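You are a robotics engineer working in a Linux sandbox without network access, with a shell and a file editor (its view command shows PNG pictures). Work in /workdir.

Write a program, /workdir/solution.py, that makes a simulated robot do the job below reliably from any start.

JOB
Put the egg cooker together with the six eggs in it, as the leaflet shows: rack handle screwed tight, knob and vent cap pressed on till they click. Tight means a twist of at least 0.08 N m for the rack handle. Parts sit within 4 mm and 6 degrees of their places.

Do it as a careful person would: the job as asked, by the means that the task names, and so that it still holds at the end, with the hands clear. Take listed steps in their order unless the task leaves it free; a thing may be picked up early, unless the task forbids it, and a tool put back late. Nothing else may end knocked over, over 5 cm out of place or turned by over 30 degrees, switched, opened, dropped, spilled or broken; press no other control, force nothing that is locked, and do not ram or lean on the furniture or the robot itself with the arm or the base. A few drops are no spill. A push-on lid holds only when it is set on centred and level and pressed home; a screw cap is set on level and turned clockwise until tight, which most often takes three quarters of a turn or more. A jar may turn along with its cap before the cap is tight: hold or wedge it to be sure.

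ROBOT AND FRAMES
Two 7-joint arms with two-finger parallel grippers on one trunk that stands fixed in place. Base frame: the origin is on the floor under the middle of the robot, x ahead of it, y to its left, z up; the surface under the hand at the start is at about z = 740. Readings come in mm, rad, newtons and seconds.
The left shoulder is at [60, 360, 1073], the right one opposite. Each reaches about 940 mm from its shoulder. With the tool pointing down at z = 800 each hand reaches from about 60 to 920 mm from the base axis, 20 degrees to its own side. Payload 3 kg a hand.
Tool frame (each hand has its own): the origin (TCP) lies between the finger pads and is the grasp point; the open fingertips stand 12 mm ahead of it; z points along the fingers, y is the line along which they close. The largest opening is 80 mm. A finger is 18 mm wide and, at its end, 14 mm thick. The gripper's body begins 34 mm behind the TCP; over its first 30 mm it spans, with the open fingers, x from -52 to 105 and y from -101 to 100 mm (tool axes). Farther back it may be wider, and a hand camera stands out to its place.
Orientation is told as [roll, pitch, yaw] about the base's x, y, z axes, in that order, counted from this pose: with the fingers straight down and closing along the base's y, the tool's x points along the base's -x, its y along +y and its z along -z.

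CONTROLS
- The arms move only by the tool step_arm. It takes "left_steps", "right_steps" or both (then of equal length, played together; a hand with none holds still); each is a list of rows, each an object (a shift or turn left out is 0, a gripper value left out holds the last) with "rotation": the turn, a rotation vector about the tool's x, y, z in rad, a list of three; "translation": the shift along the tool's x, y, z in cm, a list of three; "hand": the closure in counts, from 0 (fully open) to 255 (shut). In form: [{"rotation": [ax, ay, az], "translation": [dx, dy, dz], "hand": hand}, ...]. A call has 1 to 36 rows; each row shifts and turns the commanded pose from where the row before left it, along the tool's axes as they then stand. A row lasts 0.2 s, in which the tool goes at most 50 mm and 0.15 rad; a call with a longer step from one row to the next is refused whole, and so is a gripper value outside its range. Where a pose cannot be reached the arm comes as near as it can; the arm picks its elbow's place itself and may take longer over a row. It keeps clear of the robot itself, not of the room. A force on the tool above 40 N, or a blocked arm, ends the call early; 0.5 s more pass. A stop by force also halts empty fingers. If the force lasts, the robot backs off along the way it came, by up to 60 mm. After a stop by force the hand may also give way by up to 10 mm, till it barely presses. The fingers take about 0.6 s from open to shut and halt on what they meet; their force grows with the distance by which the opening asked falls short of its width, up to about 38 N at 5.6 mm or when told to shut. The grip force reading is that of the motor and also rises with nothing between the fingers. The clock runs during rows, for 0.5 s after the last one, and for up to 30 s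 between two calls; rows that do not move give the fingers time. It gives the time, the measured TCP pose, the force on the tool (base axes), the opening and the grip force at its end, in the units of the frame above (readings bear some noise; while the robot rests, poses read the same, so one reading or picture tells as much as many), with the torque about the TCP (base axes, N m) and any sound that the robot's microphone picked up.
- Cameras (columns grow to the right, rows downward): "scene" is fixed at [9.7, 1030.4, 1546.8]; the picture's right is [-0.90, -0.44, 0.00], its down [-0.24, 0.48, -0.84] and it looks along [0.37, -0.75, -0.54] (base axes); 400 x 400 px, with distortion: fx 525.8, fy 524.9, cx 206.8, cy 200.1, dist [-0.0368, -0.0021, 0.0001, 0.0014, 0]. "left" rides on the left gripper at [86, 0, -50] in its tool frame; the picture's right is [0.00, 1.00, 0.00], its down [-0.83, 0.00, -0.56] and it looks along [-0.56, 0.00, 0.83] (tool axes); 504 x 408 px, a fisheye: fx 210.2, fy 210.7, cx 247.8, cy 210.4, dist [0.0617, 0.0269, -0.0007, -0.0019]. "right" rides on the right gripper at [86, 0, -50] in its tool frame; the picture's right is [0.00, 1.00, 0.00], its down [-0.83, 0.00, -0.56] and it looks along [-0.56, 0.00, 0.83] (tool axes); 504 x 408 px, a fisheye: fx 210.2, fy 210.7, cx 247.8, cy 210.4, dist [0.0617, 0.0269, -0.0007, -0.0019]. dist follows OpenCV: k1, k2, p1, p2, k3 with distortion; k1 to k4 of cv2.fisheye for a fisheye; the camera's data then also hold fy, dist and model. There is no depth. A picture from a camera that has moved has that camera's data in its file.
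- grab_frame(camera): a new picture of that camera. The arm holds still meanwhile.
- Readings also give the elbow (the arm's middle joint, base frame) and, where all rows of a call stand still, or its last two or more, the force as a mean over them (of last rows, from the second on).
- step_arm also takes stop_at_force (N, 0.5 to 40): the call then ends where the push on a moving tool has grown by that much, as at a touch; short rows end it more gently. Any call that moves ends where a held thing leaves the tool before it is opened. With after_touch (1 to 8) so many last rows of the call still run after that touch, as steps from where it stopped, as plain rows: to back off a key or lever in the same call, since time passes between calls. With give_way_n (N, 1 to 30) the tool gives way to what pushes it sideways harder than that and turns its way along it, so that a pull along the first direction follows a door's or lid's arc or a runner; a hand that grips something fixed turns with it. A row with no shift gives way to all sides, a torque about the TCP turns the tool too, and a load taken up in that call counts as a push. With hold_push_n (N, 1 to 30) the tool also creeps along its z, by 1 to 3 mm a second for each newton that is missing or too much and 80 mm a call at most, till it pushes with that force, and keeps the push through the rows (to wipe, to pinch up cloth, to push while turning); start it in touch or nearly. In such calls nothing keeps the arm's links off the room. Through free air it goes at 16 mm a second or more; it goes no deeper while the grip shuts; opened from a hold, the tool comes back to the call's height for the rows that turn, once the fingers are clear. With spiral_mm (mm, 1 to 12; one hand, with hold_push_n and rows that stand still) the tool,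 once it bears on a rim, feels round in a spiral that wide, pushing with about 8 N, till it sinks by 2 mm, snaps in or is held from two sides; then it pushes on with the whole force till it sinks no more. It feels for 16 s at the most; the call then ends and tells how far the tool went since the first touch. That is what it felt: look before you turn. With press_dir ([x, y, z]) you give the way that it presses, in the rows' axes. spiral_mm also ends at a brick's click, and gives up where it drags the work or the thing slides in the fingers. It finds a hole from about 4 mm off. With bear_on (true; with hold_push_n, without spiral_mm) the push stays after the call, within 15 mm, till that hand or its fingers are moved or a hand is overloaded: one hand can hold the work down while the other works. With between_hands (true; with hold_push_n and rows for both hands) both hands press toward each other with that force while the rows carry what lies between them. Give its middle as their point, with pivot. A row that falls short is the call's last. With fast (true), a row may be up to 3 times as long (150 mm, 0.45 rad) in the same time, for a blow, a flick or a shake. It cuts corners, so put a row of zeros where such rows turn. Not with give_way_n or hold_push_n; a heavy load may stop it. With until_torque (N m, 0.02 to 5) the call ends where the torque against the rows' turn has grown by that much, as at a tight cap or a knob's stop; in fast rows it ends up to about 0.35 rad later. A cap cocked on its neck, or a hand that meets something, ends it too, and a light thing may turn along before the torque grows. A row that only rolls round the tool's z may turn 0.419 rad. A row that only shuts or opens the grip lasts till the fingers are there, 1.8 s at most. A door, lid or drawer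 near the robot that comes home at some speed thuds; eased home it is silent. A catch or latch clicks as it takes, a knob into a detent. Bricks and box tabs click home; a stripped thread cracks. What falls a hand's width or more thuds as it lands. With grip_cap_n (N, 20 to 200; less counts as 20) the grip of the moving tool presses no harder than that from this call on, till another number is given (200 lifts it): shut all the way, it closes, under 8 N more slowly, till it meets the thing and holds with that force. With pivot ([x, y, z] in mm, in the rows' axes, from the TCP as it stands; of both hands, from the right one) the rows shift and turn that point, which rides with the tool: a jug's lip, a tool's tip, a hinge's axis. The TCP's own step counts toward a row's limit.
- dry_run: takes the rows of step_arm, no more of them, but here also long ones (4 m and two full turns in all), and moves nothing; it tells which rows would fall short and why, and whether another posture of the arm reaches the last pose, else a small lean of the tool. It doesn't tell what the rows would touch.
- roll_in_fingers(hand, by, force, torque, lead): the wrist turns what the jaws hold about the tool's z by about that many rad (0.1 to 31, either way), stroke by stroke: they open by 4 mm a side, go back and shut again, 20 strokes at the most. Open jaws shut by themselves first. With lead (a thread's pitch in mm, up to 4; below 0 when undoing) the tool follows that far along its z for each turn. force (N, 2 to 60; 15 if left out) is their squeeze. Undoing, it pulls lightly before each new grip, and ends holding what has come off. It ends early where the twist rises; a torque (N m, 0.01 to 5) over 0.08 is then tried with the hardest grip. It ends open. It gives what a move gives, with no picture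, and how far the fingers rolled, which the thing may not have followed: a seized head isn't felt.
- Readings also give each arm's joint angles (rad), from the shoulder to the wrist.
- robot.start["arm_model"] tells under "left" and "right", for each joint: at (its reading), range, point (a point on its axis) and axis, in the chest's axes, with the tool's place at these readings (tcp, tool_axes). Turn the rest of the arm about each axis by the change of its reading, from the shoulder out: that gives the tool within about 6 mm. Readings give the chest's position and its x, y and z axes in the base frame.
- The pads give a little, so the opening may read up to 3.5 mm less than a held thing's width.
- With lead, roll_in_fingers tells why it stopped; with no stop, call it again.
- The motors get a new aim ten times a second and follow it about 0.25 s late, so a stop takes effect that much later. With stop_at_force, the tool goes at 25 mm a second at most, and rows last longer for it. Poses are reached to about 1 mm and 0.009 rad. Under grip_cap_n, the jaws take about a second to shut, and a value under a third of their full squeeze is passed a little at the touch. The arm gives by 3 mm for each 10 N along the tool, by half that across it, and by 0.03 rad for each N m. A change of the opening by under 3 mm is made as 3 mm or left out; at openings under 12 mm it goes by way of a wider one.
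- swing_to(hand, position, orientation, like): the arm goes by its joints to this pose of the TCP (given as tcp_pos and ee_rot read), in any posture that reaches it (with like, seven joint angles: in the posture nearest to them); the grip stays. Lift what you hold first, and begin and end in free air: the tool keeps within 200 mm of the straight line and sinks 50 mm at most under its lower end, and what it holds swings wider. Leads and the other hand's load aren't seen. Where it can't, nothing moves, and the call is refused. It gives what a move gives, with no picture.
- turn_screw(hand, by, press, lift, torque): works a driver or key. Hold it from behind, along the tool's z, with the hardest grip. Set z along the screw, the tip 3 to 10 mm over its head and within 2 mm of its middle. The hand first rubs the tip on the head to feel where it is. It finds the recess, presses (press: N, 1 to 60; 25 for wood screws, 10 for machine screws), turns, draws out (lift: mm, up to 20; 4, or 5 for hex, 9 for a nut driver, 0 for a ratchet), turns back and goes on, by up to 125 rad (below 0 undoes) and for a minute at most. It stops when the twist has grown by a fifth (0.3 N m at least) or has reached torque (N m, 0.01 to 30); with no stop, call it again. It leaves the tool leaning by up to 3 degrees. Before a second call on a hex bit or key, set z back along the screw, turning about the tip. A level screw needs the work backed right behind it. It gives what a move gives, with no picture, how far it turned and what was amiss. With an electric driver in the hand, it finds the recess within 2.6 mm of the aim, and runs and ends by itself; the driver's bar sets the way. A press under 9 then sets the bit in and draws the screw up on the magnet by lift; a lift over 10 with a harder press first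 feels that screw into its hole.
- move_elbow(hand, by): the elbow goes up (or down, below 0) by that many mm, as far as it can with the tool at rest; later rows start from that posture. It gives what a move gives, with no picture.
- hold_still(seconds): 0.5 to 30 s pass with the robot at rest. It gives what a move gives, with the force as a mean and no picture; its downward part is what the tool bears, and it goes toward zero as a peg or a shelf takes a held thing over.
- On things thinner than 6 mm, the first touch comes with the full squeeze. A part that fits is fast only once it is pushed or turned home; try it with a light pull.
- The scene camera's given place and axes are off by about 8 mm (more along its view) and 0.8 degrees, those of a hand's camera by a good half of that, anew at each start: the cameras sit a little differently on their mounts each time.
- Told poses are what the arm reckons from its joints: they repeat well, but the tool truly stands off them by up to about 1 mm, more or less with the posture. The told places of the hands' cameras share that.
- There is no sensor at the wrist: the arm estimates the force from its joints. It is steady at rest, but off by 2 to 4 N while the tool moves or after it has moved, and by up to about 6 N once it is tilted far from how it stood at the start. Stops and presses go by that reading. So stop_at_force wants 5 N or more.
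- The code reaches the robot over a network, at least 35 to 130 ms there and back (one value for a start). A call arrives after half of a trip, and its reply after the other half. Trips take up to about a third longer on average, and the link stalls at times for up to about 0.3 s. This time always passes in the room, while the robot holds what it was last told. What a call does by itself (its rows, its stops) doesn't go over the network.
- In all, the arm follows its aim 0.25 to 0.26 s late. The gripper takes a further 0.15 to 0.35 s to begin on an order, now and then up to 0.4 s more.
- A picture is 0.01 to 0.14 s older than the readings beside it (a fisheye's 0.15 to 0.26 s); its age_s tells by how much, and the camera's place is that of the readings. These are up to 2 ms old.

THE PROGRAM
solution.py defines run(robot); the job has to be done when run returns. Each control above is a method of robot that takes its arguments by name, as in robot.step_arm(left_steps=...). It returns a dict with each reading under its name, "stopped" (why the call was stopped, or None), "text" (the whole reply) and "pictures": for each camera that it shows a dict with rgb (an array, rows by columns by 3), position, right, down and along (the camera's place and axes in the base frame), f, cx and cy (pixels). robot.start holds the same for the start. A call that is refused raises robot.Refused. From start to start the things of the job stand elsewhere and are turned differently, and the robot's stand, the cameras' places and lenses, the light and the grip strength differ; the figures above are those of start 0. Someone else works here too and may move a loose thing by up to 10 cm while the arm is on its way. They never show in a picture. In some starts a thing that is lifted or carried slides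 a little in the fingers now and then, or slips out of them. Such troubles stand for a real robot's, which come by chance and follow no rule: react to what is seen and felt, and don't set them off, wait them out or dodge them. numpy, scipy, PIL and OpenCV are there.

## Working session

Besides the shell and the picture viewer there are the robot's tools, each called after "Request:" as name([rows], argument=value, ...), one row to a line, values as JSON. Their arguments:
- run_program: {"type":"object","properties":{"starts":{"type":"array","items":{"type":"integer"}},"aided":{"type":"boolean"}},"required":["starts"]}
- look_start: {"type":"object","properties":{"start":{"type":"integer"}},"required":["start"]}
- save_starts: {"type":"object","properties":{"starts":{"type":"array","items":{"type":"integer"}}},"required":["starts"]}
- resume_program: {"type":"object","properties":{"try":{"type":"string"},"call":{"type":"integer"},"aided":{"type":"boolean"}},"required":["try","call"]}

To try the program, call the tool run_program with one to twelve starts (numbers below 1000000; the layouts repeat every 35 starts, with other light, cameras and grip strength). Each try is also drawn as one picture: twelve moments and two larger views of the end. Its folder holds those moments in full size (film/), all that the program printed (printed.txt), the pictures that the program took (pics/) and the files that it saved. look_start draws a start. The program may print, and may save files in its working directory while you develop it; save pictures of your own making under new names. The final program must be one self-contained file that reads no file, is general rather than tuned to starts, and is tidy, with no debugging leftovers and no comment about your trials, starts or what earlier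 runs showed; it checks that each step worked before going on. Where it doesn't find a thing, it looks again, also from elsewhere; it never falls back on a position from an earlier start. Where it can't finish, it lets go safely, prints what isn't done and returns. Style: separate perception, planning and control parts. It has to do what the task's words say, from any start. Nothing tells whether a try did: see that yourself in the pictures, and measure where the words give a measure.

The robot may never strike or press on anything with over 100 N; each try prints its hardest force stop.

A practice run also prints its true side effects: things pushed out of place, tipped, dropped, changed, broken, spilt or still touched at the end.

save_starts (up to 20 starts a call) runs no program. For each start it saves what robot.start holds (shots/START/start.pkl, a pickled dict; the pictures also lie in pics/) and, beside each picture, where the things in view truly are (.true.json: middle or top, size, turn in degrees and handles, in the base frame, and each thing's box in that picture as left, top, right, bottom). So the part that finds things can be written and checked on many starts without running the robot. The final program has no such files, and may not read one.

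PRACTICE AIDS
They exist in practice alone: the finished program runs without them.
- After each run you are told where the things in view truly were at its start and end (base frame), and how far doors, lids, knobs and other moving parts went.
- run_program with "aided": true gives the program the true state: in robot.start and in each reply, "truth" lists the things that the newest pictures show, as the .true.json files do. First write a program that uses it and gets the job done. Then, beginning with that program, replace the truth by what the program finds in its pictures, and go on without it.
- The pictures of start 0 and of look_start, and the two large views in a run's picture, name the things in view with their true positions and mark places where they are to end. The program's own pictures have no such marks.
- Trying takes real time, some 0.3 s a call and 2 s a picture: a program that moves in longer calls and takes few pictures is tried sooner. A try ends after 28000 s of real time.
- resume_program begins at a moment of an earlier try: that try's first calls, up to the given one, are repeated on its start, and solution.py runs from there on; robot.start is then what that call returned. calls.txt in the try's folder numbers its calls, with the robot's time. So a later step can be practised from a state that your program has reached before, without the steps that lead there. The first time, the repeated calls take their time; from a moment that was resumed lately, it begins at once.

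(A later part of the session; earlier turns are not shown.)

```bash
cd /workdir; cat src/d_see.py src/d_see2.py
```

```text
# =============================================================================
# Perception
# =============================================================================

class Mount:
    """How a hand's camera truly sits, as a correction in the hand's axes."""

    def __init__(self):
        self.error = np.zeros(6)
        self.table_tint = np.zeros(3, np.float32)  # the table top's colour, as this camera renders it


class View:
    """One picture of a hand's fisheye camera, with the hand's pose and opening."""

    def __init__(self, picture, hand, opening, mount):
        self.hand, self.opening, self.mount = hand, opening, mount
        self.image = cv2.GaussianBlur(picture["rgb"].astype(np.float32), (0, 0), 0.7)
        u, _, vt = np.linalg.svd(np.array([picture["right"], picture["down"], picture["along"]], float).T)
        self.told = Pose(picture["position"], u @ vt)
        self.focal = np.array([picture["f"], picture.get("fy", picture["f"])])
        self.centre = np.array([picture["cx"], picture["cy"]])
        self.lens = np.array(picture["dist"], float)
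        self.error = np.zeros(6)  # what this posture adds to the mount's error
        self.doubt = doubt(0.7, 0.0015)  # and how much that may be
        self.clear = self._clear_pixels()

    def of_hand(self):
        """The same picture in the tool's axes, for looking at the hand itself."""
        view = copy.copy(self)
        view.hand, view.told = Pose(), self.hand.inverse() @ self.told
        view.error, view.doubt, view.clear = np.zeros(6), doubt(0, 0), np.ones_like(self.clear)
        return view

    @property
    def camera(self):
        shift, tilt = self.mount.error.reshape(2, 3) @ self.hand.R.T + self.error.reshape(2, 3)
        return Pose(self.told.p + shift, turn(tilt) @ self.told.R)

    def faces(self, part):
        """Whether some of the part may be in the field of view, and near enough to be measured."""
        offset = self.told.to_local(part.middle)
        return np.linalg.norm(offset) < 480 + part.shape.reach and offset[2] > -0.3 * part.shape.reach

    def project(self, points):
        q = self.camera.to_local(points)
        r = np.hypot(q[..., 0], q[..., 1]) + 1e-9
        angle = np.minimum(np.arctan2(r, q[..., 2]), 1.5)
        a2, k = angle * angle, self.lens
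        bent = angle * (1 + a2 * (k[0] + a2 * (k[1] + a2 * (k[2] + a2 * k[3]))))
        return q[..., :2] * (bent / r)[..., None] * self.focal + self.centre

    def _clear_pixels(self):
        """Pixels inside the lens's circle that the hand itself doesn't cover."""
        rows, columns = np.indices(self.image.shape[:2])
        clear = (np.hypot(columns - self.centre[0], rows - self.centre[1]) < 1.18 * self.focal[0]).astype(np.uint8)
        for solid in finger_solids(self.opening):
            pixels = self.project(self.hand.to_world(solid.surface(8.0)))
            cv2.fillConvexPoly(clear, cv2.convexHull(np.round(pixels).astype(np.int32)), 0)
        palm = self.project(self.hand.to_world([(PALM.half[0], y, PALM.z1) for y in range(-100, 101, 10)]))
        clear[rows > np.interp(columns, *palm.T) - 8] = 0
        return cv2.erode(clear, np.ones((7, 7), np.uint8), borderValue=0).astype(np.float32)

    def sample(self, pixels, image=None):
        image = self.image if image is None else image
        flat = np.asarray(pixels, np.float32).reshape(-1, 2)
        padded = np.zeros((-(-max(len(flat), 1) // 1024) * 1024, 2), np.float32)
        padded[:len(flat)] = flat
        values = cv2.remap(image, padded.reshape(-1, 1024, 2), None, cv2.INTER_LINEAR)
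        return values.reshape(len(padded), -1)[:len(flat)].reshape(np.shape(pixels)[:-1] + image.shape[2:])

    def tints(self, points):
        """Logarithms of red over green, blue over green and brightness, against the table top's."""
        logs = np.log(self.sample(self.project(points)) + 12)
        return logs @ np.array([[1, 0, 1 / 3], [-1, -1, 1 / 3], [0, 1, 1 / 3]], np.float32) - self.mount.table_tint

    def sees(self, points, parts=()):
        """Which points are in the picture and hidden neither by the hand nor by the parts."""
        seen = self.sample(self.project(points), self.clear) > 0.99
        eye = self.camera.p
        for part in parts:
            rays = unit(eye - points)
            along = np.einsum("ij,ij->i", part.middle - points, rays)
            miss = np.linalg.norm(points + np.maximum(along, 0)[:, None] * rays - part.middle, axis=1)
            index = np.flatnonzero(seen & (miss < part.shape.reach))
            gone = np.maximum(2.0, along[index] - part.shape.reach)
            end = np.minimum(along[index] + part.shape.reach, np.linalg.norm(eye - points[index], axis=1))
            while len(index):
                gap = part.shape.distance(part.pose.to_local(points[index] + gone[:, None] * rays[index]))
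                seen[index[gap < -0.6]] = False
                gone = gone + np.maximum(gap, 2.0)
                going = (gap >= -0.6) & (gone < end)
                index, gone, end = index[going], gone[going], end[going]
        return seen


class EdgeMatch:
    """A part's edges in one view, each paired with the picture's nearest fitting edge."""

    def __init__(self, view, part, others, span):
        self.view, self.part = view, part
        pose = part.pose
        local, tangents, normals, cues = part.shape.edges(pose.to_local(view.camera.p))
        self.index = np.flatnonzero(view.sees(pose.to_world(local), [part, *others])) if len(local) else []
        self.local, self.count = local[self.index], len(self.index)
        if not self.count:
            return
        points = pose.to_world(self.local)
        pixels = view.project(points)
        slopes = np.stack([view.project(points + 0.1 * e) - pixels for e in np.eye(3)], -1) / 0.1
        along = np.einsum("nij,nj->ni", slopes, tangents[self.index] @ pose.R.T)
        outward = np.einsum("nij,nj->ni", slopes, normals[self.index] @ pose.R.T)
        self.across = unit(along)[:, ::-1] * (1, -1)
        self.across *= np.where(np.sum(self.across * outward, 1) < 0, -1, 1)[:, None]
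        self.slope = np.einsum("ni,nij->nj", self.across, slopes)
        self.pixels, self.slopes, self.cues = pixels, slopes, cues[self.index]
        offset, self.strength = self._search(pixels, unit(along), self.cues, span)
        self.found = pixels + offset[:, None] * self.across
        # Points closer together than the picture can resolve count for less.
        self.share = np.clip(np.linalg.norm(along, axis=1) * 3.5 / 4, 0.15, 1)

    def _search(self, pixels, along, cues, span):
        offsets = np.arange(-math.ceil(2 * span) - 3, math.ceil(2 * span) + 4) / 2
        line = pixels[:, None] + offsets[:, None] * self.across[:, None]
        colours = sum(self.view.sample(line + k * along[:, None]) for k in (-1.0, 0.0, 1.0)) / 3
        inner, outer = colours[:, :-4], colours[:, 4:]
        step = np.linalg.norm(inner - outer, axis=2)
        ratio = np.log((inner + 12) / (outer + 12))
        cued = np.where(cues.any(1)[:, None], np.einsum("nsc,nc->ns", ratio, cues), np.linalg.norm(ratio, axis=2))
        peak = (step[:, 1:-1] >= step[:, :-2]) & (step[:, 1:-1] >= step[:, 2:])
        strength = np.where(peak, np.clip(cued[:, 1:-1], 0, None), 0)
        best = np.argmax(np.sqrt(strength) * np.exp(-0.5 * (offsets[3:-3] / span) ** 2), axis=1)
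        rows = np.arange(len(best))
        before, at, after = (step[rows, best + k] for k in range(3))
        fine = np.clip(0.25 * (before - after) / np.minimum(before - 2 * at + after, -1e-6), -0.25, 0.25)
        strength = strength[rows, best]
        strength[self.view.sample(line[rows, best + 3], self.view.clear) < 0.99] = 0
        return offsets[3:-3][best] + fine, strength

    def votes(self, shifts):
        """How much edge the picture shows along the part's edges, for each of several shifts of the part."""
        pixels = self.pixels + np.einsum("nij,sj->sni", self.slopes, shifts)
        inner, outer = (self.view.sample(pixels + k * self.across) for k in (-1, 1))
        ratio = np.log((inner + 12) / (outer + 12))
        cued = np.where(self.cues.any(1), np.sum(ratio * self.cues, 2), np.linalg.norm(ratio, axis=2)).clip(0)
        return cued / (cued + 0.1) * (self.view.sample(pixels, self.view.clear) > 0.99) @ self.share

    def misses(self):
        """How far each found edge lies from the part's edge, in pixels."""
        return np.sum((self.found - self.view.project(self.part.pose.to_world(self.local))) * self.across, 1)

    def weights(self, tolerance):
        trust = np.clip((self.strength - 0.03) / 0.12, 0, 1)
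        return self.share * trust / (1 + (self.misses() / tolerance) ** 2) ** 2

    def motion_slopes(self, pivot):
        """Change of the edges' pixel places with a shift of the part and a turn about pivot."""
        return np.hstack([self.slope, np.cross(self.part.pose.to_world(self.local) - pivot, self.slope)])


def fit(views, parts, doubts, others=(), spans=(5, 3, 2), calibrate=False):
    """Shifts and turns the parts till their edges lie on the pictures' edges.

    A doubt is a 6 x 6 matrix whose columns are the shifts and turns that a part may plausibly be off by.
    With calibrate, the cameras' mounts are corrected as well.
    """
    mounts = list({id(view.mount): view.mount for view in views}.values()) if calibrate else []
    size = 6 * (len(parts) + len(mounts) + calibrate * len(views))
    taken = np.zeros(size)
    for span in spans:
        matches = [(i, j, EdgeMatch(view, part, [o for o in (*parts, *others) if o is not part], span))
                   for i, view in enumerate(views) for j, part in enumerate(parts) if view.faces(part)]
        for tolerance in (span, span / 2):
            normal, pull = np.eye(size), -taken
            for i, j, match in matches:
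                if match.count < 4:
                    continue
                blocks, slopes = [j], [match.motion_slopes(parts[j].middle) @ doubts[j]]
                if calibrate:
                    view = views[i]
                    moved = -match.motion_slopes(view.camera.p)
                    blocks += [len(parts) + mounts.index(view.mount), len(parts) + len(mounts) + i]
                    slopes += [moved @ doubt(*MOUNT_DOUBT, axes=view.hand.R), moved @ view.doubt]
                index = (6 * np.array(blocks)[:, None] + np.arange(6)).ravel()
                slopes, weights = np.hstack(slopes), match.weights(tolerance) / 0.7 ** 2
                normal[np.ix_(index, index)] += slopes.T @ (slopes * weights[:, None])
                pull[index] += slopes.T @ (weights * match.misses())
            step = np.linalg.solve(normal, pull)
            taken += step
            steps = iter(step.reshape(-1, 6))
            for part, matrix in zip(parts, doubts):
                change = matrix @ next(steps)
                part.pose = part.pose.turned(turn(change[3:]), part.middle).shifted(change[:3])
            for mount in mounts:
                mount.error += doubt(*MOUNT_DOUBT) @ next(steps)
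            for view, change in zip(views, steps):
                view.error += view.doubt @ change
    return normal


def doubt(shift, angle, axes=np.eye(3)):
    """How far a pose may be off along and about the given axes."""
    matrix = np.zeros((6, 6))
    matrix[:3, :3], matrix[3:, 3:] = axes * shift, axes * angle
    return matrix


MOUNT_DOUBT = 5.0, 0.007
```

```bash
cd /workdir; cat src/d_see3.py
```

```text
def learn_table_tint(views):
    """Takes the commonest yellowish colour of the work area as the table top's."""
    grid = np.mgrid[400:800:8, -450:350:8, TABLE:TABLE + 1].reshape(3, -1).T
    tints = np.concatenate([view.tints(grid[view.sees(grid)]) for view in views])
    mode = np.median(tints[tints[:, 1] < np.median(tints[:, 1])], axis=0)
    for _ in range(10):
        mode = np.average(tints, 0, np.exp(-0.5 * np.sum(((tints - mode) / (0.04, 0.07, 0.3)) ** 2, 1)))
    views[0].mount.table_tint += mode


def likeness(tints, shape, shaded=False):
    """How well colours suit a shape, from 0 to 1; in the hand's shade they are darker and duller."""
    spread = np.array([0.08, 0.1, 0.35]) + 0.3 * np.abs(shape.tint)
    return np.exp(-0.5 * np.sum(((tints - shape.tint) / (spread * (1.5, 2.5, 4) if shaded else spread)) ** 2, -1))


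def colour_of(views, part, others):
    """The part's usual tint in the pictures, taken well inside its outline."""
    skin = part.pose.to_world(part.shape.skin[::1 + len(part.shape.skin) // 300])
    inside = skin + 3 * unit(part.middle - skin)
    tints = np.concatenate([view.tints(inside[view.sees(skin, [part, *others])]) for view in views])
    return np.median(tints, axis=0) if len(tints) else part.shape.tint


def edge_support(views, part, others):
    """How much of the part's edges the pictures show, all round it, from 0 to 1; None if it is hidden."""
    matched, expected = np.zeros(6), np.zeros(6)
    for match in (EdgeMatch(view, part, others, 2.5) for view in views if view.faces(part)):
        if match.count:
            sector = (np.arctan2(match.slope[:, 1], match.slope[:, 0]) * 3 / math.pi % 6).astype(int) % 6
            tolerance = np.maximum(1.5, 1.2 * np.linalg.norm(match.slope, axis=1))
            matched += np.bincount(sector, match.weights(tolerance), 6)
            expected += np.bincount(sector, match.share, 6)
    if expected.sum() < 4:
        return None
    return np.average(np.sqrt(matched / (expected + 1e-6)), weights=np.minimum(expected, 2)) ** 2


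def exposure(views, part, others):
    """The largest share of the part's edges that one of the pictures can show."""
    edges = [part.pose.to_world(part.shape.edges(part.pose.to_local(view.camera.p))[0]) for view in views]
    return max((view.sees(points, [part, *others]).mean() for view, points in zip(views, edges) if len(points)),
               default=0)


def support(views, part, others, shaded=False):
    """How well edges and colours bear out that the part is at its pose, from 0 to 1; None if it is hidden."""
    edges = edge_support(views, part, others)
    if edges is None:
        return None
    colour = likeness(colour_of(views, part, others), part.shape, shaded) ** 0.5
    return edges * colour * (roundness(views, part, others) if part.shape is EGG and not shaded else 1)


def roundness(views, egg, others):
    """Whether the egg's place is shaded like a ball lit from above, from 0 to 1."""
    points = egg.pose.to_world(EGG.skin)
    normals = unit((EGG.skin - EGG.middle) * (1, 1, 0.57)) @ egg.pose.R.T
    scores = []
    for view in views:
        seen = view.sees(points, others) & (np.sum(normals * unit(view.camera.p - points), 1) > 0.35)
        if seen.sum() > 30:
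            terms = np.column_stack([normals[seen], np.ones(seen.sum())])
            brightness = view.tints(points[seen])[:, 2]
            light = np.linalg.lstsq(terms, brightness, rcond=None)[0]
            scores.append(np.clip(light[2] / (0.15 + 3 * np.std(brightness - terms @ light)), 0, 1))
    return np.median(scores) if scores else 0.5


def snap(views, part, others, reach, axes=np.eye(3)[:2]):
    """Shifts the part, by up to reach along two axes, to where its edges fit the pictures best."""
    steps = np.mgrid[-12:13, -12:13].reshape(2, -1).T / 12
    steps = steps[np.linalg.norm(steps, axis=1) <= 1]
    matches = [EdgeMatch(view, part, others, 1) for view in views if view.faces(part)]
    votes = sum(match.votes(reach * steps @ axes) for match in matches if match.count)
    votes = votes * (1 - 0.1 * np.sum(steps ** 2, 1)) - 1e-6 * np.sum(steps ** 2, 1)
    part.pose = part.pose.shifted(reach * steps[np.argmax(votes)] @ axes)


class TopView:
    """Pictures laid over each other as if seen from straight above, for finding parts on the table."""

    def __init__(self, views, low, high, cell, blur=1.0):
        self.views, self.cell, self.blur = views, cell, blur
        self.xy = np.dstack(np.mgrid[low[0]:high[0]:cell, low[1]:high[1]:cell])
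        self._levels, self._edge_maps = {}, {}

    def level(self, z):
        """Each view's weight and tints for the cells of a level plane."""
        if z not in self._levels:
            points = np.dstack([self.xy, np.full(self.xy.shape[:2], TABLE + z)])
            weights, tints = [], []
            for view in self.views:
                clear = cv2.erode(view.sample(view.project(points), view.clear), np.ones((5, 5)))
                weights.append((clear > 0.99) * unit(view.camera.p - points)[..., 2].astype(np.float32) ** 8)
                tints.append(view.tints(points))
            self._levels[z] = np.array(weights) / (np.sum(weights, 0) + 0.01), np.array(tints)
        return self._levels[z]

    def edge_maps(self, z, cue):
        """Two maps of the edges at a height: their direction, or its double if the cue has no sign."""
        if (z, *cue) not in self._edge_maps:
            total = 0
            to_logs = np.array([[2, -1, -1], [-1, -1, 2], [3, 3, 3]], np.float32) / 3
            for weight, tints in zip(*self.level(z)):
                logs = cv2.GaussianBlur(tints @ to_logs, (0, 0), self.blur)
                dx, dy = np.gradient(logs @ cue.astype(np.float32) if cue.any() else logs, axis=(0, 1))
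                if cue.any():
                    maps = -np.array([dx, dy]) / (np.hypot(dx, dy) + 0.04 / self.blur)
                else:
                    xx, xy, yy = (np.sum(a * b, -1) for a, b in ((dx, dx), (dx, dy), (dy, dy)))
                    maps = np.array([xx - yy, 2 * xy]) / (xx + yy + (0.04 / self.blur) ** 2)
                total = total + weight * maps
            self._edge_maps[(z, *cue)] = total
        return self._edge_maps[(z, *cue)]

    def _gather(self, image, offsets, factors):
        """For each cell, the sum of the image's values at the offsets from it, times the factors."""
        cells = np.round(offsets[:, :2] / self.cell).astype(int)
        size = np.abs(cells).max()
        kernel = np.zeros((2 * size + 1,) * 2, np.float32)
        np.add.at(kernel, tuple((cells + size).T), factors)
        return cv2.filter2D(image, -1, kernel, borderType=cv2.BORDER_CONSTANT)

    def places(self, shape, tilt, count, others=(), floor=0):
        """The likeliest poses for a shape that rests at that tilt and height, clear of the others."""
        rest = shape.resting(tilt).raised(floor)
        points, _, normals, cues = shape.edges(rest.to_local(UP * 3000))
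        points, normals = rest.to_world(points), normals @ rest.R.T
        skin = rest.to_world(shape.skin)

        def in_sight(places):
            above = places[:, None] + UP * np.arange(3.0, 2 * shape.reach, 3)[:, None]
            return shape.distance(rest.to_local(above)).min(1) > -0.6

        kept = in_sight(points)
        points, normals, cues = points[kept], unit(normals[kept] * (1, 1, 0)), cues[kept]
        if shape is EGG:  # its top is brighter than its flank, which shows even where its outline doesn't
            points = np.concatenate([points, points * (0.7, 0.7, 1) + 17 * UP])
            normals, cues = np.tile(normals, (2, 1)), np.concatenate([cues, cues + BRIGHT])
        skin = skin[skin[:, 2] < points[:, 2].max() + 20]
        skin = skin[::1 + len(skin) // 400]
        skin = skin[in_sight(skin)]
        step = 10
        groups = np.column_stack([np.round(points[:, 2] / step) * step, cues])
        weights, tints = self.level(round(np.median(skin[:, 2]) / step) * step)
        colour = np.sum(weights * likeness(tints, shape), 0).astype(np.float32)
        sweep = shape.symmetry or (2 * math.pi if math.sin(tilt) > 0.1 else 0)
        yaws = np.linspace(0, sweep, 1 + round(sweep * shape.reach / (2.5 * self.cell * self.blur)), endpoint=False)
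        scores = []
        for yaw in yaws:
            R = about_z(yaw)
            angles = np.arctan2(normals[:, 1], normals[:, 0]) + yaw
            edges = 0
            for group in np.unique(groups, axis=0):
                mine = (groups == group).all(1)
                angle = angles[mine] * (1 if group[1:].any() else 2)
                for image, factors in zip(self.edge_maps(group[0], group[1:]), (np.cos(angle), np.sin(angle))):
                    edges = edges + self._gather(image, points[mine] @ R.T, factors / len(points))
            scores.append(np.maximum(edges, 0) * self._gather(colour, skin @ R.T, 1 / len(skin)))
        score, yaw = np.max(scores, 0), yaws[np.argmax(scores, 0)]
        middles = np.dstack([self.xy, np.full(score.shape, TABLE + rest.to_world(shape.middle)[2])])
        peaks = (score == ndimage.maximum_filter(score, round(24 / self.cell))) & (score > 0.01)
        for other in others:
            peaks[peaks] = other.distance(middles[peaks]) > 1
        order = np.argsort(-score[peaks])[:count]
        return [Pose.flat(*xy, TABLE, angle) @ rest for xy, angle in zip(self.xy[peaks][order], yaw[peaks][order])]


def sliding(shape, slack, rise=0):
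    """The doubt of a part that may be shifted and turned on what it rests on."""
    return doubt([slack, slack, rise], [0, 0, slack / shape.reach])


def on_table(shape, slack):
    """The doubt of a part on the table; an egg may stand a little higher, in its tray."""
    return sliding(shape, slack, 2.5 if shape is EGG else 0)


def tumbled(shape):
    """The doubt of a part that may lean on something."""
    return doubt(4, 8 / shape.reach)


def rocking(lever, angle, slack):
    """The doubt of a round part that may lean in its seat, about a point that is lever mm under its middle."""
    matrix = doubt(slack, (angle, angle, 0))
    matrix[1, 3], matrix[0, 4] = -lever * angle, lever * angle
    return matrix


def search(top, shape, others, count=1, floor=0, fallen=False):
    """Finds of a shape at a height over the table, clear of the others, as (support, part)."""
    finds = []
    for tilt in shape.all_tilts if fallen else shape.tilts:
        for pose in top.places(shape, tilt, count + 3, others, floor):
            part = Part(shape, pose)
            views = sorted((view for view in top.views if view.sees(part.middle[None])[0]),
                           key=lambda view: -unit(view.camera.p - part.middle)[2])[:5]
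            snap(views, part, others, 4 * top.cell)
            fit(views, [part], [on_table(shape, 2 * top.cell)], others, (3, 2, 2))
            score = support(views, part, others) or 0
            finds.append((score * (1 if tilt in shape.tilts else 0.9), part))
            for rise in ((0,) if floor else (0, 9, 18)) if fallen else ():  # it may lean or lie on something
                leaning = Part(shape, part.pose.raised(rise))
                snap(views, leaning, others, 2 * top.cell)
                fit(views, [leaning], [tumbled(shape)], others, (4, 3, 2))
                finds.append((0.8 * (support(views, leaning, others) or 0), leaning))
                part.sightings = leaning.sightings = views
    return finds


def best_finds(finds, others):
    """The best supported of the finds that overlap neither each other nor the other parts, the best first."""
    best = []
    for score, part in sorted(finds, key=lambda find: -find[0]):
        if all(other.distance(part.middle[None])[0] > 1 for other in [*others, *(p for _, p in best)]):
            best.append((score, part))
    return best


def map_table(views, parts, cells):
    """Which cells of the table's plane belong to the table, and which of them hold some other, low thing."""
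    points = np.column_stack([cells.reshape(-1, 2), np.full(cells.size // 2, TABLE + 8)])
    bare, cluttered = np.zeros(len(points)), np.zeros(len(points))
    for view in views:
        weight = unit(view.camera.p - points)[:, 2] ** 8
        near = np.flatnonzero(weight > 0.02)
        near = near[view.sees(points[near], parts)]
        tints = view.tints(points[near])
        wooden = np.sum((tints[:, :2] / (0.11, 0.17)) ** 2, 1) < 1
        lit = tints[:, 2] > -1.1
        bare[near] += weight[near] * (wooden & lit)
        cluttered[near] += weight[near] * (~wooden & lit)
    bare, cluttered = (a.reshape(cells.shape[:2]) for a in (bare > cluttered, cluttered > 2 * bare))
    labels, _ = ndimage.label(ndimage.binary_opening(bare, np.ones((3, 3))))
    largest = np.argwhere(labels == 1 + np.argmax(np.bincount(labels.ravel())[1:]))
    table = cv2.fillConvexPoly(np.zeros(bare.shape, np.uint8), cv2.convexHull(largest[:, ::-1].astype(np.int32)), 1) > 0
    return table, ndimage.binary_opening(cluttered & ndimage.binary_erosion(table, iterations=5), np.ones((4, 4)))
```

```bash
cd /workdir; cat src/d_see4.py
```

```text
COUNTS = {RACK: 1, BASE: 1, TIER: 1, LID: 1, CUP: 4, BEAKER: 1, HANDLE: 1, KNOB: 1, CAP: 1, EGG: 6}
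WORK_AREA = (180, -600), (1000, 560)
SURE, LIKELY = 0.42, 0.25  # support from which a find is believed: at once, and after a closer look


class Scene:
    """What is known to be on the table."""

    def __init__(self):
        self.parts = []
        self.table = self.clutter = None

    def of(self, shape):
        return [part for part in self.parts if part.shape is shape]

    def loose(self):
        """The parts that still lie about."""
        return [part for part in self.parts if part.shape in COUNTS and part.shape is not BASE and not part.on]

    def others(self, *parts):
        return [other for other in self.parts if other not in parts]

    def missing(self):
        return [shape for shape, count in COUNTS.items() if len(self.of(shape)) < count]

    def move(self, part, pose):
        """Notes a part's new pose; what it carries goes along."""
        for rider in self.parts:
            if rider.on is part:
                self.move(rider, pose @ part.pose.inverse() @ rider.pose)
        part.pose = pose

    def calibrate(self, views):
        """Learns the cameras' colours and mounts from the large parts, wherever they stand."""
        for mount in {id(view.mount): view.mount for view in views}.values():
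            learn_table_tint([view for view in views if view.mount is mount])
        top, parts = TopView(views, *WORK_AREA, 5), []
        for shape in (RACK, BASE, TIER, LID, CUP):
            parts += [Part(shape, pose) for pose in top.places(shape, 0, COUNTS[shape], parts)]
        fit(views, parts, [on_table(part.shape, 8) for part in parts], spans=(10, 8, 6, 4, 3, 2), calibrate=True)
        self.parts = [part for part in parts if (support(views, part, parts) or 0) > 0.3]

    def refine(self, views):
        """Fits all parts and the cameras' mounts together; the pads tie each camera to its fingers."""
        fit(views + [view.of_hand() for view in views], self.parts + [Part(PADS, Pose())],
            [on_table(part.shape, 2) for part in self.parts] + [doubt(0, 0)], spans=(4, 3, 2, 2), calibrate=True)
        for egg in self.of(EGG):
            egg.pose = egg.pose.raised(max(0, TABLE - egg.floor))

    def add_leaflet(self, views):
        """The leaflet stands behind the parts, and is in the way of the hands there."""
        nearest = np.median([part.middle[0] for part in self.parts]) + 50
        top = TopView(views, (nearest, WORK_AREA[0][1]), (1250, WORK_AREA[1][1]), 5)
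        finds = best_finds(search(top, LEAFLET, self.parts), self.parts)
        log('leaflet', [(round(s, 2), p.middle.round()) for s, p in finds[:2]])  #DEV
        self.parts += [part for _, part in finds[:1]]

    def complete(self, views, needed, fallen=False):
        """Adds missing parts whose support is as needed; returns places that deserve a closer look."""
        top, hints = TopView(views, *WORK_AREA, 2.5), []
        for shape in self.missing():
            wanted = COUNTS[shape] - len(self.of(shape))
            finds = search(top, shape, self.parts, wanted, fallen=fallen)
            if fallen:
                finds += self._finds_on_parts(views, shape)
            for score, part in best_finds(finds, self.parts)[:wanted]:
                log('find', shape.name, round(score, 2), part.middle.round(1), round(part.pose.tilt, 2))  #DEV
                if score > needed:
                    self.parts.append(part)
                elif score > 0.1:
                    hints.append(part.middle)
        return hints

    def _finds_on_parts(self, views, shape):
        """Finds of a shape that lies on one of the large parts."""
        for carrier in self.parts:
            if carrier.shape.decks and any(view.sees(carrier.middle[None])[0] for view in views):
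                top = TopView(views, carrier.pose.p[:2] - 170, carrier.pose.p[:2] + 170, 2.5)
                for deck in carrier.shape.decks:
                    for score, part in search(top, shape, self.parts, 0, carrier.pose.p[2] + deck - TABLE, True):
                        if carrier.distance(np.array([[*part.middle[:2], carrier.pose.p[2] + 8]]))[0] < 0:
                            yield 0.85 * score, part

    def _match(self, views, part, guess, doubts, reach, axes=np.eye(3)[:2]):
        """The support for the part's best pose near a guess in close pictures, and that pose."""
        found, others = Part(part.shape, guess), self.others(part)
        if reach:
            snap(views, found, others, reach, axes)
        fit(views, [found], [doubts], others, (4, 3, 2))
        return support(views, found, others, shaded=True) or 0, found.pose

    def locate(self, views, part, doubts, reach=10):
        """Corrects a part's pose from close pictures; tells whether they show it there, or None if it is hidden."""
        score, pose = self._match(views, part, part.pose, doubts, reach)
        log('  locate', part.shape.name, round(score, 2), (pose.to_world(part.shape.middle) - part.middle).round(1), np.degrees(turn_vector(pose.R @ part.pose.R.T)).round(1))  #DEV
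        if score < (0.28 if part.shape.reach > 30 else 0.42):
            return False if exposure(views, part, self.others(part)) > 0.3 else None
        self.move(part, pose)
        return True

    def reconsider(self, view, part):
        """Gives a loose part another pose if a close picture, with those that it was found in, bears that out."""
        shape, views = part.shape, [view, *part.sightings]
        tilts = [tilt for tilt in (shape.all_tilts if part.sightings else shape.tilts) if abs(tilt - part.pose.tilt) > 0.5]
        guesses = [Pose.flat(*part.middle[:2], part.floor, yaw) @ shape.resting(tilt)
                   for tilt in tilts for yaw in np.radians(range(0, 360, 45) if math.sin(tilt) > 0.1 else [0])]
        finds = [(0, *self._match(views, part, part.pose, doubt((3, 3, 0.3), (0, 0, 0.3)), 10))]
        finds += [(0.15, *self._match(views, part, guess, doubt((3, 3, 0.3), (0, 0, 0.3)), 10)) for guess in guesses]
        if part.sightings:
            finds += [(handicap + 0.06, *self._match(views, part, pose, tumbled(shape), 0)) for handicap, _, pose in finds]
        handicap, score, pose = max(finds, key=lambda find: find[1] - find[0])
        if part.sightings or handicap and score > 0.55:
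            log('  RECONSIDERED', shape.name, handicap, round(score, 2), round(finds[0][1], 2), (pose.to_world(shape.middle) - part.middle).round(1), round(np.degrees(pose.tilt)))  #DEV
            part.pose = pose
        if shape is EGG and part.pose.tilt > 1:
            part.pose = self._end_for_end(views, part)

    def _end_for_end(self, views, egg):
        """The pose of a lying egg with the pointed end where it fits better; that end also lies a little higher."""
        finds = []
        for guess in (egg.pose, egg.pose @ Pose(2 * EGG.middle, turn([math.pi, 0, 0]))):
            found = Part(EGG, self._match(views, egg, guess, doubt(3, 0.1), 4)[1])
            matches = [match for match in (EdgeMatch(view, found, self.others(egg), 2) for view in views) if match.count]
            sharpness = sum(m.weights(0.7).sum() for m in matches) / (sum(m.share.sum() for m in matches) + 1e-6)
            finds.append((sharpness + 0.06 * math.tanh(found.pose.axis[2] / 0.05), found.pose))
        log('  ENDS', [(round(s, 2), p.axis.round(2)) for s, p in finds])  #DEV
        return max(finds, key=lambda find: find[0])[1]

    def locate_held(self, view, part):
        """Corrects the pose of a part in the fingers; the more it would have slid, the clearer that has to show."""
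        axes, finds = view.hand.R, [(0.3, part.pose)]
        for reach, shift, angle, handicap in ((0, 1.3, 0.012, 0), (8, 3, 0.012, 0.08), (12, 4, (0.05, 0.2, 0.05), 0.18)):
            score, pose = self._match([view], part, part.pose, doubt((shift, 1, shift), angle, axes), reach, axes.T[::2])
            finds.append((score - handicap, pose))
        was = Part(part.shape, part.pose)  #DEV
        part.pose = max(finds, key=lambda find: find[0])[1]
        log('  held', part.shape.name, np.round([f[0] for f in finds[1:]], 2), ((part.middle - was.middle) @ axes).round(1), (np.degrees(turn_vector(part.pose.R @ was.pose.R.T)) @ axes).round(1))  #DEV

    def lean_across(self, view, egg, goal):
        """What a picture can tell of an egg's lean in its hole: its turn about the level line of sight."""
        toward = unit((view.camera.p - egg.middle) * (1, 1, 0))
        pivot = goal.to_world(EGG.middle - UP * EGG_ROCKS)
        score, pose = max((self._match([view], egg, goal.turned(turn(toward * lean), pivot), rocking(EGG_ROCKS, 0.15, 0.5), 0)
                           for lean in (0, -0.17, 0.17)), key=lambda find: find[0])
        log('  lean', round(score, 2), round(np.degrees(turn_vector(swing_between(UP, pose.axis)) @ toward), 1))  #DEV
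        return turn_vector(swing_between(UP, pose.axis)) @ toward * toward

    def review(self, views):
        """Forgets loose parts that new pictures no longer show at their places."""
        self.follow_cooker(views)
        for part in self.loose():
            above = [view for view in views
                     if unit(view.camera.p - part.middle)[2] > 0.8 and view.sees(part.middle[None])[0]]
            if above and self.locate(above, part, sliding(part.shape, 2), 6) is False:
                self.parts.remove(part)

    def stack(self):
        """The cooker's large parts as far as it is built, from the base up."""
        return sorted((part for part in self.parts if part.shape.decks and (part.on or part.shape is BASE)),
                      key=lambda part: part.pose.p[2])

    def follow_cooker(self, views):
        """Measures the cooker anew, and searches for it by its uppermost large part if it has been shifted."""
        base, top = self.stack()[0], self.stack()[-1]
        if self.locate(views, top, sliding(top.shape, 3)) is False:
            area = TopView(views, top.pose.p[:2] - 260, top.pose.p[:2] + 260, 5)
            finds = search(area, top.shape, self.loose(), floor=top.pose.p[2] - TABLE)
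            for score, find in best_finds(finds, self.loose())[:1]:
                if score > SURE:
                    self.move(base, top.shape.alike_near(find.pose, top.pose) @ top.pose.inverse() @ base.pose)
        if top.shape is RACK:
            self.locate(views, base, sliding(BASE, 3), 6)
            self.locate(views, top, sliding(RACK, 3), 6)
```

```bash
cd /workdir; cat src/f_plan.py
```

```text
class Terrain:
    """A map of how high things stand on the table: what is over the map can be reached from above."""

    CELL, CORNER, SIZE = 1.5, np.array([60.0, -750.0]), (800, 1000)
    MARGINS = (0, 1.5, 3, 4.5, 6, 9, 12, 18)
    CLUTTER_HEIGHT = 20.0

    def __init__(self, parts, clutter=None, widest=18):
        heights = np.full(self.SIZE, -1e3, np.float32)
        if clutter is not None:
            heights[clutter] = TABLE + self.CLUTTER_HEIGHT
        for part in parts:
            skin = part.pose.to_world(part.shape.fine_skin)
            np.maximum.at(heights.ravel(), self.cell_of(skin), skin[:, 2].astype(np.float32))
        self.heights, self.grown = heights, {}
        for margin in (m for m in self.MARGINS if m <= widest):
            disc = cv2.getStructuringElement(cv2.MORPH_ELLIPSE, (2 * round(margin / self.CELL) + 1,) * 2)
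            self.grown[margin] = np.maximum(cv2.dilate(heights, disc) + margin / 2, TABLE + 2).ravel()

    @classmethod
    def cell_of(cls, points):
        rows, columns = (np.clip(((points[..., k] - cls.CORNER[k]) / cls.CELL + 0.5).astype(int), 0, cls.SIZE[k] - 1)
                         for k in (0, 1))
        return rows * cls.SIZE[1] + columns

    @classmethod
    def distances(cls, free):
        """For each cell, how far it is to the nearest cell that isn't free."""
        return cv2.distanceTransform(free.astype(np.uint8), cv2.DIST_L2, 5).ravel() * cls.CELL

    def clearance(self, points):
        """For each set of points, the widest margin that it keeps from everything; -1 if it touches."""
        cells, result = self.cell_of(points), np.full(len(points), -1.0)
        left = np.arange(len(points))
        for margin, heights in self.grown.items():
            left = left[(points[left, :, 2] >= heights[cells[left]]).all(1)]
            result[left] = margin
        return result

    def lack(self, points, margin=18):
        """By how much the points have to be raised to keep the margin."""
        return (self.grown[margin][self.cell_of(points)] - points[..., 2]).max()


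BODY_SKIN = np.concatenate([solid.surface(8.0) for solid in HAND_BODY])
WRIST_SKIN = Lathe([(150, -270), (150, -200), (60, -160), (60, -106)]).surface(25.0)
BALL_SKIN = unit(Lathe([(4, -9), (8, -6), (10, 0)]).surface(2.5) - 0.5 * UP)


def hand_skin(opening):
    return np.concatenate([BODY_SKIN, *(solid.surface(4.0) for solid in finger_solids(opening))])


class Grip:
    """How a shape is taken: across its axis at one of the heights, or by its two ends."""

    def __init__(self, heights, depths, width, force=200, by_ends=False):
        self.heights, self.width, self.force, self.by_ends = heights, width, force, by_ends
        self.depths = depths  # how far ahead of the tool's centre the pads may meet it
        self.wide = width + 11  # the opening for taking it
        self.loose = self.wide if by_ends else width + 6  # and for letting it go

    def families(self, shape):
        """Poses of the hand in the part's frame, with their firmness, in groups that are alike for the part."""
        if self.by_ends:
            leans = [turn([side * roll, 0, 0]) for side in (-1, 1) for roll in np.radians((80, 85, 90, 95, 100))]
        else:
            leans = [turn([0, lean, 0]) for lean in np.radians(range(-20, 21, 10) if shape.symmetry
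                                                               else range(-150, 151, 10))]
        yaws = np.radians(np.arange(0, 360, 10))
        for lean, height, depth in itertools.product(leans, self.heights, self.depths):
            firmness = -0.15 * (depth + abs(height - self.heights[0])) - 4 * self.by_ends
            for family in yaws[::3, None] if shape.symmetry else [yaws]:
                yield firmness, [Pose(UP * height, about_z(yaw) @ lean @ FINGERS_DOWN) @ Pose(-UP * depth)
                                 for yaw in family]


GRIPS = {
    KNOB: Grip((9, 12), (3, 6, 8), 29),
    BEAKER: Grip((56, 60), (0, 5), 34, force=20),
    RACK: Grip((31,), (3, 6), 15.6),
    HANDLE: Grip((37,), (0, 3, 6, 8), 27.4),
    EGG: Grip((27,), (0, 3, 6), 42.6, force=20),
    TIER: Grip((106,), (0, 4), 15.6),
    CUP: Grip((25, 28, 19), (4, 7, 9), 56, force=20),
    LID: Grip((61,), (2, 5), 23.6),
    CAP: Grip((7, 9.5, 12), (5, 8), 23.4),
}
END_GRIPS = {HANDLE: Grip((22,), (3, 6), 44.5, by_ends=True), EGG: Grip((28,), (0, 4), 56, force=20, by_ends=True)}


class Stop:
    """A pose of the hand at a part, and what speaks for it."""

    def __init__(self, hand, part_pose, grip, clearance, in_sight=True):
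        self.hand, self.part_pose, self.grip, self.clearance = hand, part_pose, grip, clearance
        lean = math.acos(np.clip(-hand.axis[2], -1, 1))
        self.merit = 10 * (1 - math.exp(-clearance / 4)) - 3 * lean - 6 * abs(hand.R[2, 1]) + 4 * in_sight

    @property
    def grasp(self):
        """The hand's pose in the part's frame."""
        return self.part_pose.inverse() @ self.hand


class Move:
    """A plan for taking a part and setting it down."""

    def __init__(self, part, arm, pick, place, merit):
        self.part, self.arm, self.pick, self.place, self.merit = part, arm, pick, place, merit
        self.clearance = min(pick.clearance, place.clearance)
        self.seat = None  # none where the part is only moved on the table


class Planner:
    """Chooses the arm and the hand's poses for taking a part and for setting it down.

    Where a method takes arms, they come as a map from each arm to a bonus for using it.
    """

    def __init__(self, part, others, clutter):
        self.part = part
        self.terrain = Terrain(others, clutter)
        self._own = {}

    def stops(self, grasps, poses, grip, taking):
        """Those of the grasps, each of the part at the pose beside it, in which the hand touches nothing."""
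        opening, most_lean = (grip.wide, math.radians(55)) if taking else (grip.loose, math.radians(95))
        hands = ((pose @ grasp, pose) for grasp, pose in zip(grasps, poses))
        usable = [(hand, pose) for hand, pose in hands
                  if -hand.axis[2] > math.cos(most_lean) and abs(hand.R[2, 1]) < 0.45]
        if not usable:
            return []
        skin = hand_skin(opening)
        points = np.array([hand.to_world(skin) for hand, _ in usable], np.float32)
        return [Stop(hand, pose, grip, clearance, self._in_sight(hand, pose))
                for (hand, pose), clearance, cloud in zip(usable, self.terrain.clearance(points), points)
                if clearance > 0 and self._passes_part(cloud, pose)]

    def _in_sight(self, hand, pose):
        """Whether the camera of the hand, a little over its stop, has a free view of the part at the pose."""
        middle = pose.to_world(self.part.shape.middle)
        ray = unit(hand.raised(35).to_world(CAMERA) - middle)
        line = middle + (self.part.shape.radius + np.arange(0, 60, 6))[:, None] * ray
        return ray[2] > 0.2 and self.terrain.lack(line, 0) < -5

    def _passes_part(self, points, pose):
        """Whether the points can come straight down to where they are, past the part at the pose."""
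        heading = pose.yaw if self.part.shape.symmetry else math.atan2(pose.axis[1], pose.axis[0])
        centred = Pose([600, 0, TABLE + 100]) @ Pose.flat(*pose.p, heading).inverse()
        key = tuple(np.round(centred.R @ pose.axis * 40))
        if key not in self._own:
            self._own[key] = Terrain([Part(self.part.shape, centred @ pose)], widest=1.5)
        return self._own[key].lack(centred.to_world(points), 1.5) <= 0

    def best(self, kinematics, stops, near=None):
        """The best of the stops that the arm reaches without touching anything, and its merit."""
        def merit(stop):
            yaw = kinematics.split(stop.hand)[1]
            usual = kinematics.bearing(stop.hand.p) if near is None else kinematics.split(near)[1]
            reach = np.linalg.norm((stop.hand.p - kinematics.shoulder)[:2])
            return stop.merit - 0.4 * abs(yaw - usual) - (max(0, abs(reach - 530) - 100) / 120) ** 2

        for value, stop in sorted(((merit(stop), stop) for stop in stops), key=lambda pair: -pair[0]):
            joints = kinematics.reach(stop.hand)
            if joints is not None and kinematics.solve(stop.hand.raised(70), joints) is not None:
                centres, radii = kinematics.balls(joints)
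                if self.terrain.lack(centres[:, None] + radii[:, None, None] * BALL_SKIN, 6) <= 0:
                    return value, stop
        return -math.inf, None

    def picks(self, grips):
        """Groups of stops that take the part, each with its firmness."""
        for grip in grips:
            for firmness, grasps in grip.families(self.part.shape):
                stops = self.stops(grasps, itertools.repeat(self.part.pose), grip, taking=True)
                if stops:
                    yield firmness, stops

    def places(self, grasp, grip, goal):
        """Stops that set the part down at the goal, turned in any way that leaves it looking the same."""
        turns = np.arange(0, 2 * math.pi - 1e-6, self.part.shape.symmetry or math.pi / 18)
        return self.stops(itertools.repeat(grasp), [goal @ Pose(R=about_z(a)) for a in turns], grip, taking=False)

    def transfer(self, arms, goal):
        """The best move that takes the part to the goal, or None."""
        options = []
        for firmness, picks in self.picks([GRIPS[self.part.shape]]):
            places = self.places(picks[0].grasp, picks[0].grip, goal)
            if places:
                bound = firmness + max(s.merit for s in picks) + max(s.merit for s in places)
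                options.append((bound, firmness, picks, places))
        best = None
        for bound, firmness, picks, places in sorted(options, key=lambda option: -option[0]):
            for arm, bonus in arms.items():
                if best is None or bound + bonus > best.merit:
                    first, pick = self.best(arm.kinematics, picks)
                    second, place = self.best(arm.kinematics, places, pick.hand) if pick else (first, None)
                    merit = firmness + bonus + first + second
                    if place and (best is None or merit > best.merit):
                        best = Move(self.part, arm, pick, place, merit)
        return best

    def any_picks(self, arms):
        """For each arm that can take the part in some way, the merit of its best way, the arm and the stop."""
        picks = []
        for firmness, stops in self.picks(grips[self.part.shape] for grips in (GRIPS, END_GRIPS)
                                          if self.part.shape in grips):
            for stop in stops:
                stop.merit += firmness
            picks += stops
        bests = [(*self.best(arm.kinematics, picks), arm) for arm in arms]
        return sorted(((value + arms[arm], arm, stop) for value, stop, arm in bests if stop), key=lambda b: -b[0])

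    def open_spots(self, pose, table, away_from=None, count=6):
        """Open places of the table for the part at a pose on it, the best first: for each, its poses there."""
        part = Part(self.part.shape, pose)
        footprint = part.skin[::1 + len(part.shape.skin) // 500] - part.middle
        inland, bare, low = (Terrain.distances(free) for free in
                             (table, self.terrain.heights < TABLE, self.terrain.heights < TABLE + 25))
        spots = np.mgrid[280:780:15, -450:451:15, 0:1].reshape(3, -1).T
        effort = (np.linalg.norm((spots - part.middle)[:, :2], axis=1) / 25
                  + np.maximum(np.linalg.norm(np.abs(spots) - (0, 200, 0), axis=1) - 620, 0) / 2)
        turns = [about_z(yaw) for yaw in np.radians(range(0, 360, 30))]
        merits = []
        for R in turns:
            points = spots[:, None] + footprint @ R.T
            cells = Terrain.cell_of(points)
            merit = np.minimum(low[cells].min(1), 100) - effort
            if away_from is not None:
                merit += 2 * np.minimum(np.linalg.norm((points - away_from.middle)[..., :2], axis=2).min(1), 130)
            merits.append(np.where((inland[cells].min(1) > 15) & (bare[cells].min(1) > 12), merit, -np.inf))
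        merits, best = np.array(merits), np.max(merits, 0)
        for _ in range(count):
            index = np.argmax(best)
            if best[index] > -np.inf:
                yield [part.pose.turned(R, part.middle).shifted((spots[index] - part.middle) * (1, 1, 0))
                       for R, merit in zip(turns, merits[:, index]) if merit > best[index] - 15]
            best[np.linalg.norm(spots - spots[index], axis=1) < 70] = -np.inf

    def shifts(self, arms, table, away_from=None):
        """Moves that take the part, as it lies, to open places of the table, the best first."""
        picks = self.any_picks(arms)
        for poses in self.open_spots(self.part.shape.settled(self.part.pose), table, away_from) if picks else ():
            for first, arm, pick in picks:
                places = self.stops(itertools.repeat(pick.grasp), poses, pick.grip, taking=False)
                second, place = self.best(arm.kinematics, places, pick.hand)
                if place and place.clearance >= 4.5:
                    yield Move(self.part, arm, pick, place, first + second)
                    break

    def turn_overs(self, arms, table):
        """Moves that stand a lying part up on the table, or lay one that is upside down on its side.

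        A squat part may be let go a little short of that, as it tips the rest of the way by itself.
        """
        shape = self.part.shape
        tilt = 0 if self.part.pose.tilt < 2.4 else min(shape.all_tilts, key=lambda tilt: abs(tilt - math.pi / 2))
        for short, drop in itertools.product((0, 0.2, 0.4) if shape.height < 2 * shape.radius else (0,), (0, 8)):
            pose = Pose.flat(*self.part.middle[:2], TABLE + drop) @ shape.resting(tilt + short)
            for poses in self.open_spots(pose, table, count=2):
                yield from filter(None, (self.transfer(arms, pose) for pose in poses[::3 if tilt + short else 12]))


def high_route(kinematics, start, end, skin, terrain):
    """Poses above start and above end, between which the hand's skin passes over everything in an arc."""
    shares = np.linspace(0, 1, 2 * kinematics.steps_between(start, end, 30, arc=True) + 1)
    clouds = [pose.to_world(skin) - UP * pose.p[2] for pose in kinematics.between(start, end, shares, arc=True)]
    level = 12 + max(max(terrain.lack(cloud), TABLE + Terrain.CLUTTER_HEIGHT - cloud[:, 2].min()) for cloud in clouds)
    return [pose.raised(max(0, level - pose.p[2])) for pose in (start, end)]


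class LowRoute:
    """A way for a hand with a load that leads round things rather than over them, and rises only where it has to,
    so that a part that slips doesn't fall far.  The skins of hand and load are given in the tool's axes."""

    FLOOR = TABLE + Terrain.CLUTTER_HEIGHT + 6
    CELL = 10.0

    def __init__(self, kinematics, start, end, hand, load, terrain, table):
        self.kinematics, self.start, self.end, self.terrain, self.table = kinematics, start, end, terrain, table
        self.load, self.skin = load, np.concatenate([hand, load])

    def _poses(self, shares):
        return self.kinematics.between(self.start, self.end, shares)

    def _shares(self, places):
        """How much of its turn the hand has made at each place; it turns least near the ends."""
        behind, ahead = (np.sum((places - pose.p[:2]) ** 2, -1) + 1e-6 for pose in (self.start, self.end))
        return behind / (behind + ahead)

    def _levels(self, places, R, skin, margin):
        """How high the tool has to be over each place to keep the margin."""
        points = skin @ R.T
        heights = self.terrain.grown[margin][Terrain.cell_of(places[:, None] + points[:, :2])]
        return np.maximum((heights + 3 - points[:, 2]).max(1), self.FLOOR - points[:, 2].min())

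    def _risks(self, places):
        """For each place, the tool's level and what a millimetre of the way costs there."""
        levels, risks, reaches = np.zeros((3, len(places)))
        stages = np.round(self._shares(places) * 24)
        ground = cv2.erode(self.terrain.heights, np.ones((25, 25))).ravel()[Terrain.cell_of(places)].clip(TABLE)
        for stage, pose in enumerate(self._poses(np.linspace(0, 1, 25))):
            here = stages == stage
            for margin in (18, 9):
                levels[here] = self._levels(places[here], pose.R, self.skin[::7], margin)
                excess = levels[here] + (self.load @ pose.R[2]).min() - self.FLOOR
                harm = np.tanh(excess.clip(0) / 20) + 2 * np.tanh((excess + TABLE - ground[here]).clip(0) / 20)
                risks[here] += 0.5 + (2 if margin == 9 else 0.5) * harm
            wrists = np.column_stack([places[here], levels[here]]) - WRIST * pose.axis
            reaches[here] = np.linalg.norm((wrists - self.kinematics.shoulder)[:, :2], axis=1)
        beyond = (reaches > max(720, *reaches[:2])) | (reaches < min(330, *reaches[:2]))
        near_edge = np.clip(1 - Terrain.distances(self.table)[Terrain.cell_of(places)] / 70, 0, 1)
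        return levels, risks + 12 * near_edge + 100 * beyond

    def _track(self):
        """Places on the table along the cheapest way, smoothed."""
        ends = np.array([self.start.p[:2], self.end.p[:2]])
        low, high = ends.min(0) - 140, ends.max(0) + 140
        places = np.vstack([ends, np.mgrid[low[0]:high[0]:self.CELL, low[1]:high[1]:self.CELL].reshape(2, -1).T])
        levels, risks = self._risks(places)
        links = cKDTree(places).query_pairs(1.5 * self.CELL, output_type="ndarray")
        lengths = np.linalg.norm(np.diff(np.column_stack([places, levels])[links], axis=1)[:, 0], axis=1)
        graph = csr_matrix(((lengths + 0.01) * risks[links].mean(1), links.T), shape=(len(places),) * 2)
        following, chain = csgraph.dijkstra(graph, False, 1, return_predecessors=True)[1], [0]
        while chain[-1] != 1:
            chain.append(following[chain[-1]])
        track = places[chain]
        track[1:-1] = ndimage.uniform_filter1d(track, 3, axis=0)[1:-1]
        return track

    def poses(self):
        """Poses along the way, at most 20 mm apart across the table; the first and last are over start and end."""
        track = self._track()
        shares = np.maximum.accumulate([0, *self._shares(track[1:-1]), 1])
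        turning = np.diff(shares) * self.kinematics.steps_between(self.start, self.end, math.inf)
        gone = np.cumsum([0, *np.maximum(np.linalg.norm(np.diff(track, axis=0), axis=1) / 20, turning)])
        marks = np.linspace(0, gone[-1], 3 * math.ceil(gone[-1]) + 1)
        stations = np.column_stack([np.interp(marks, gone, values) for values in (*track.T, shares)])
        turns = [pose.R for pose in self._poses(stations[:, 2])]
        levels = np.concatenate([self._levels(s[None, :2], R, self.skin, 9) for s, R in zip(stations, turns)])
        levels = ndimage.maximum_filter1d(levels, 5, mode="nearest")
        way = [Pose([*station[:2], level], R) for station, level, R in zip(stations, levels, turns)][::3]
        way[-1] = max(way[-1], self.end, key=lambda pose: pose.p[2])
        return way
```

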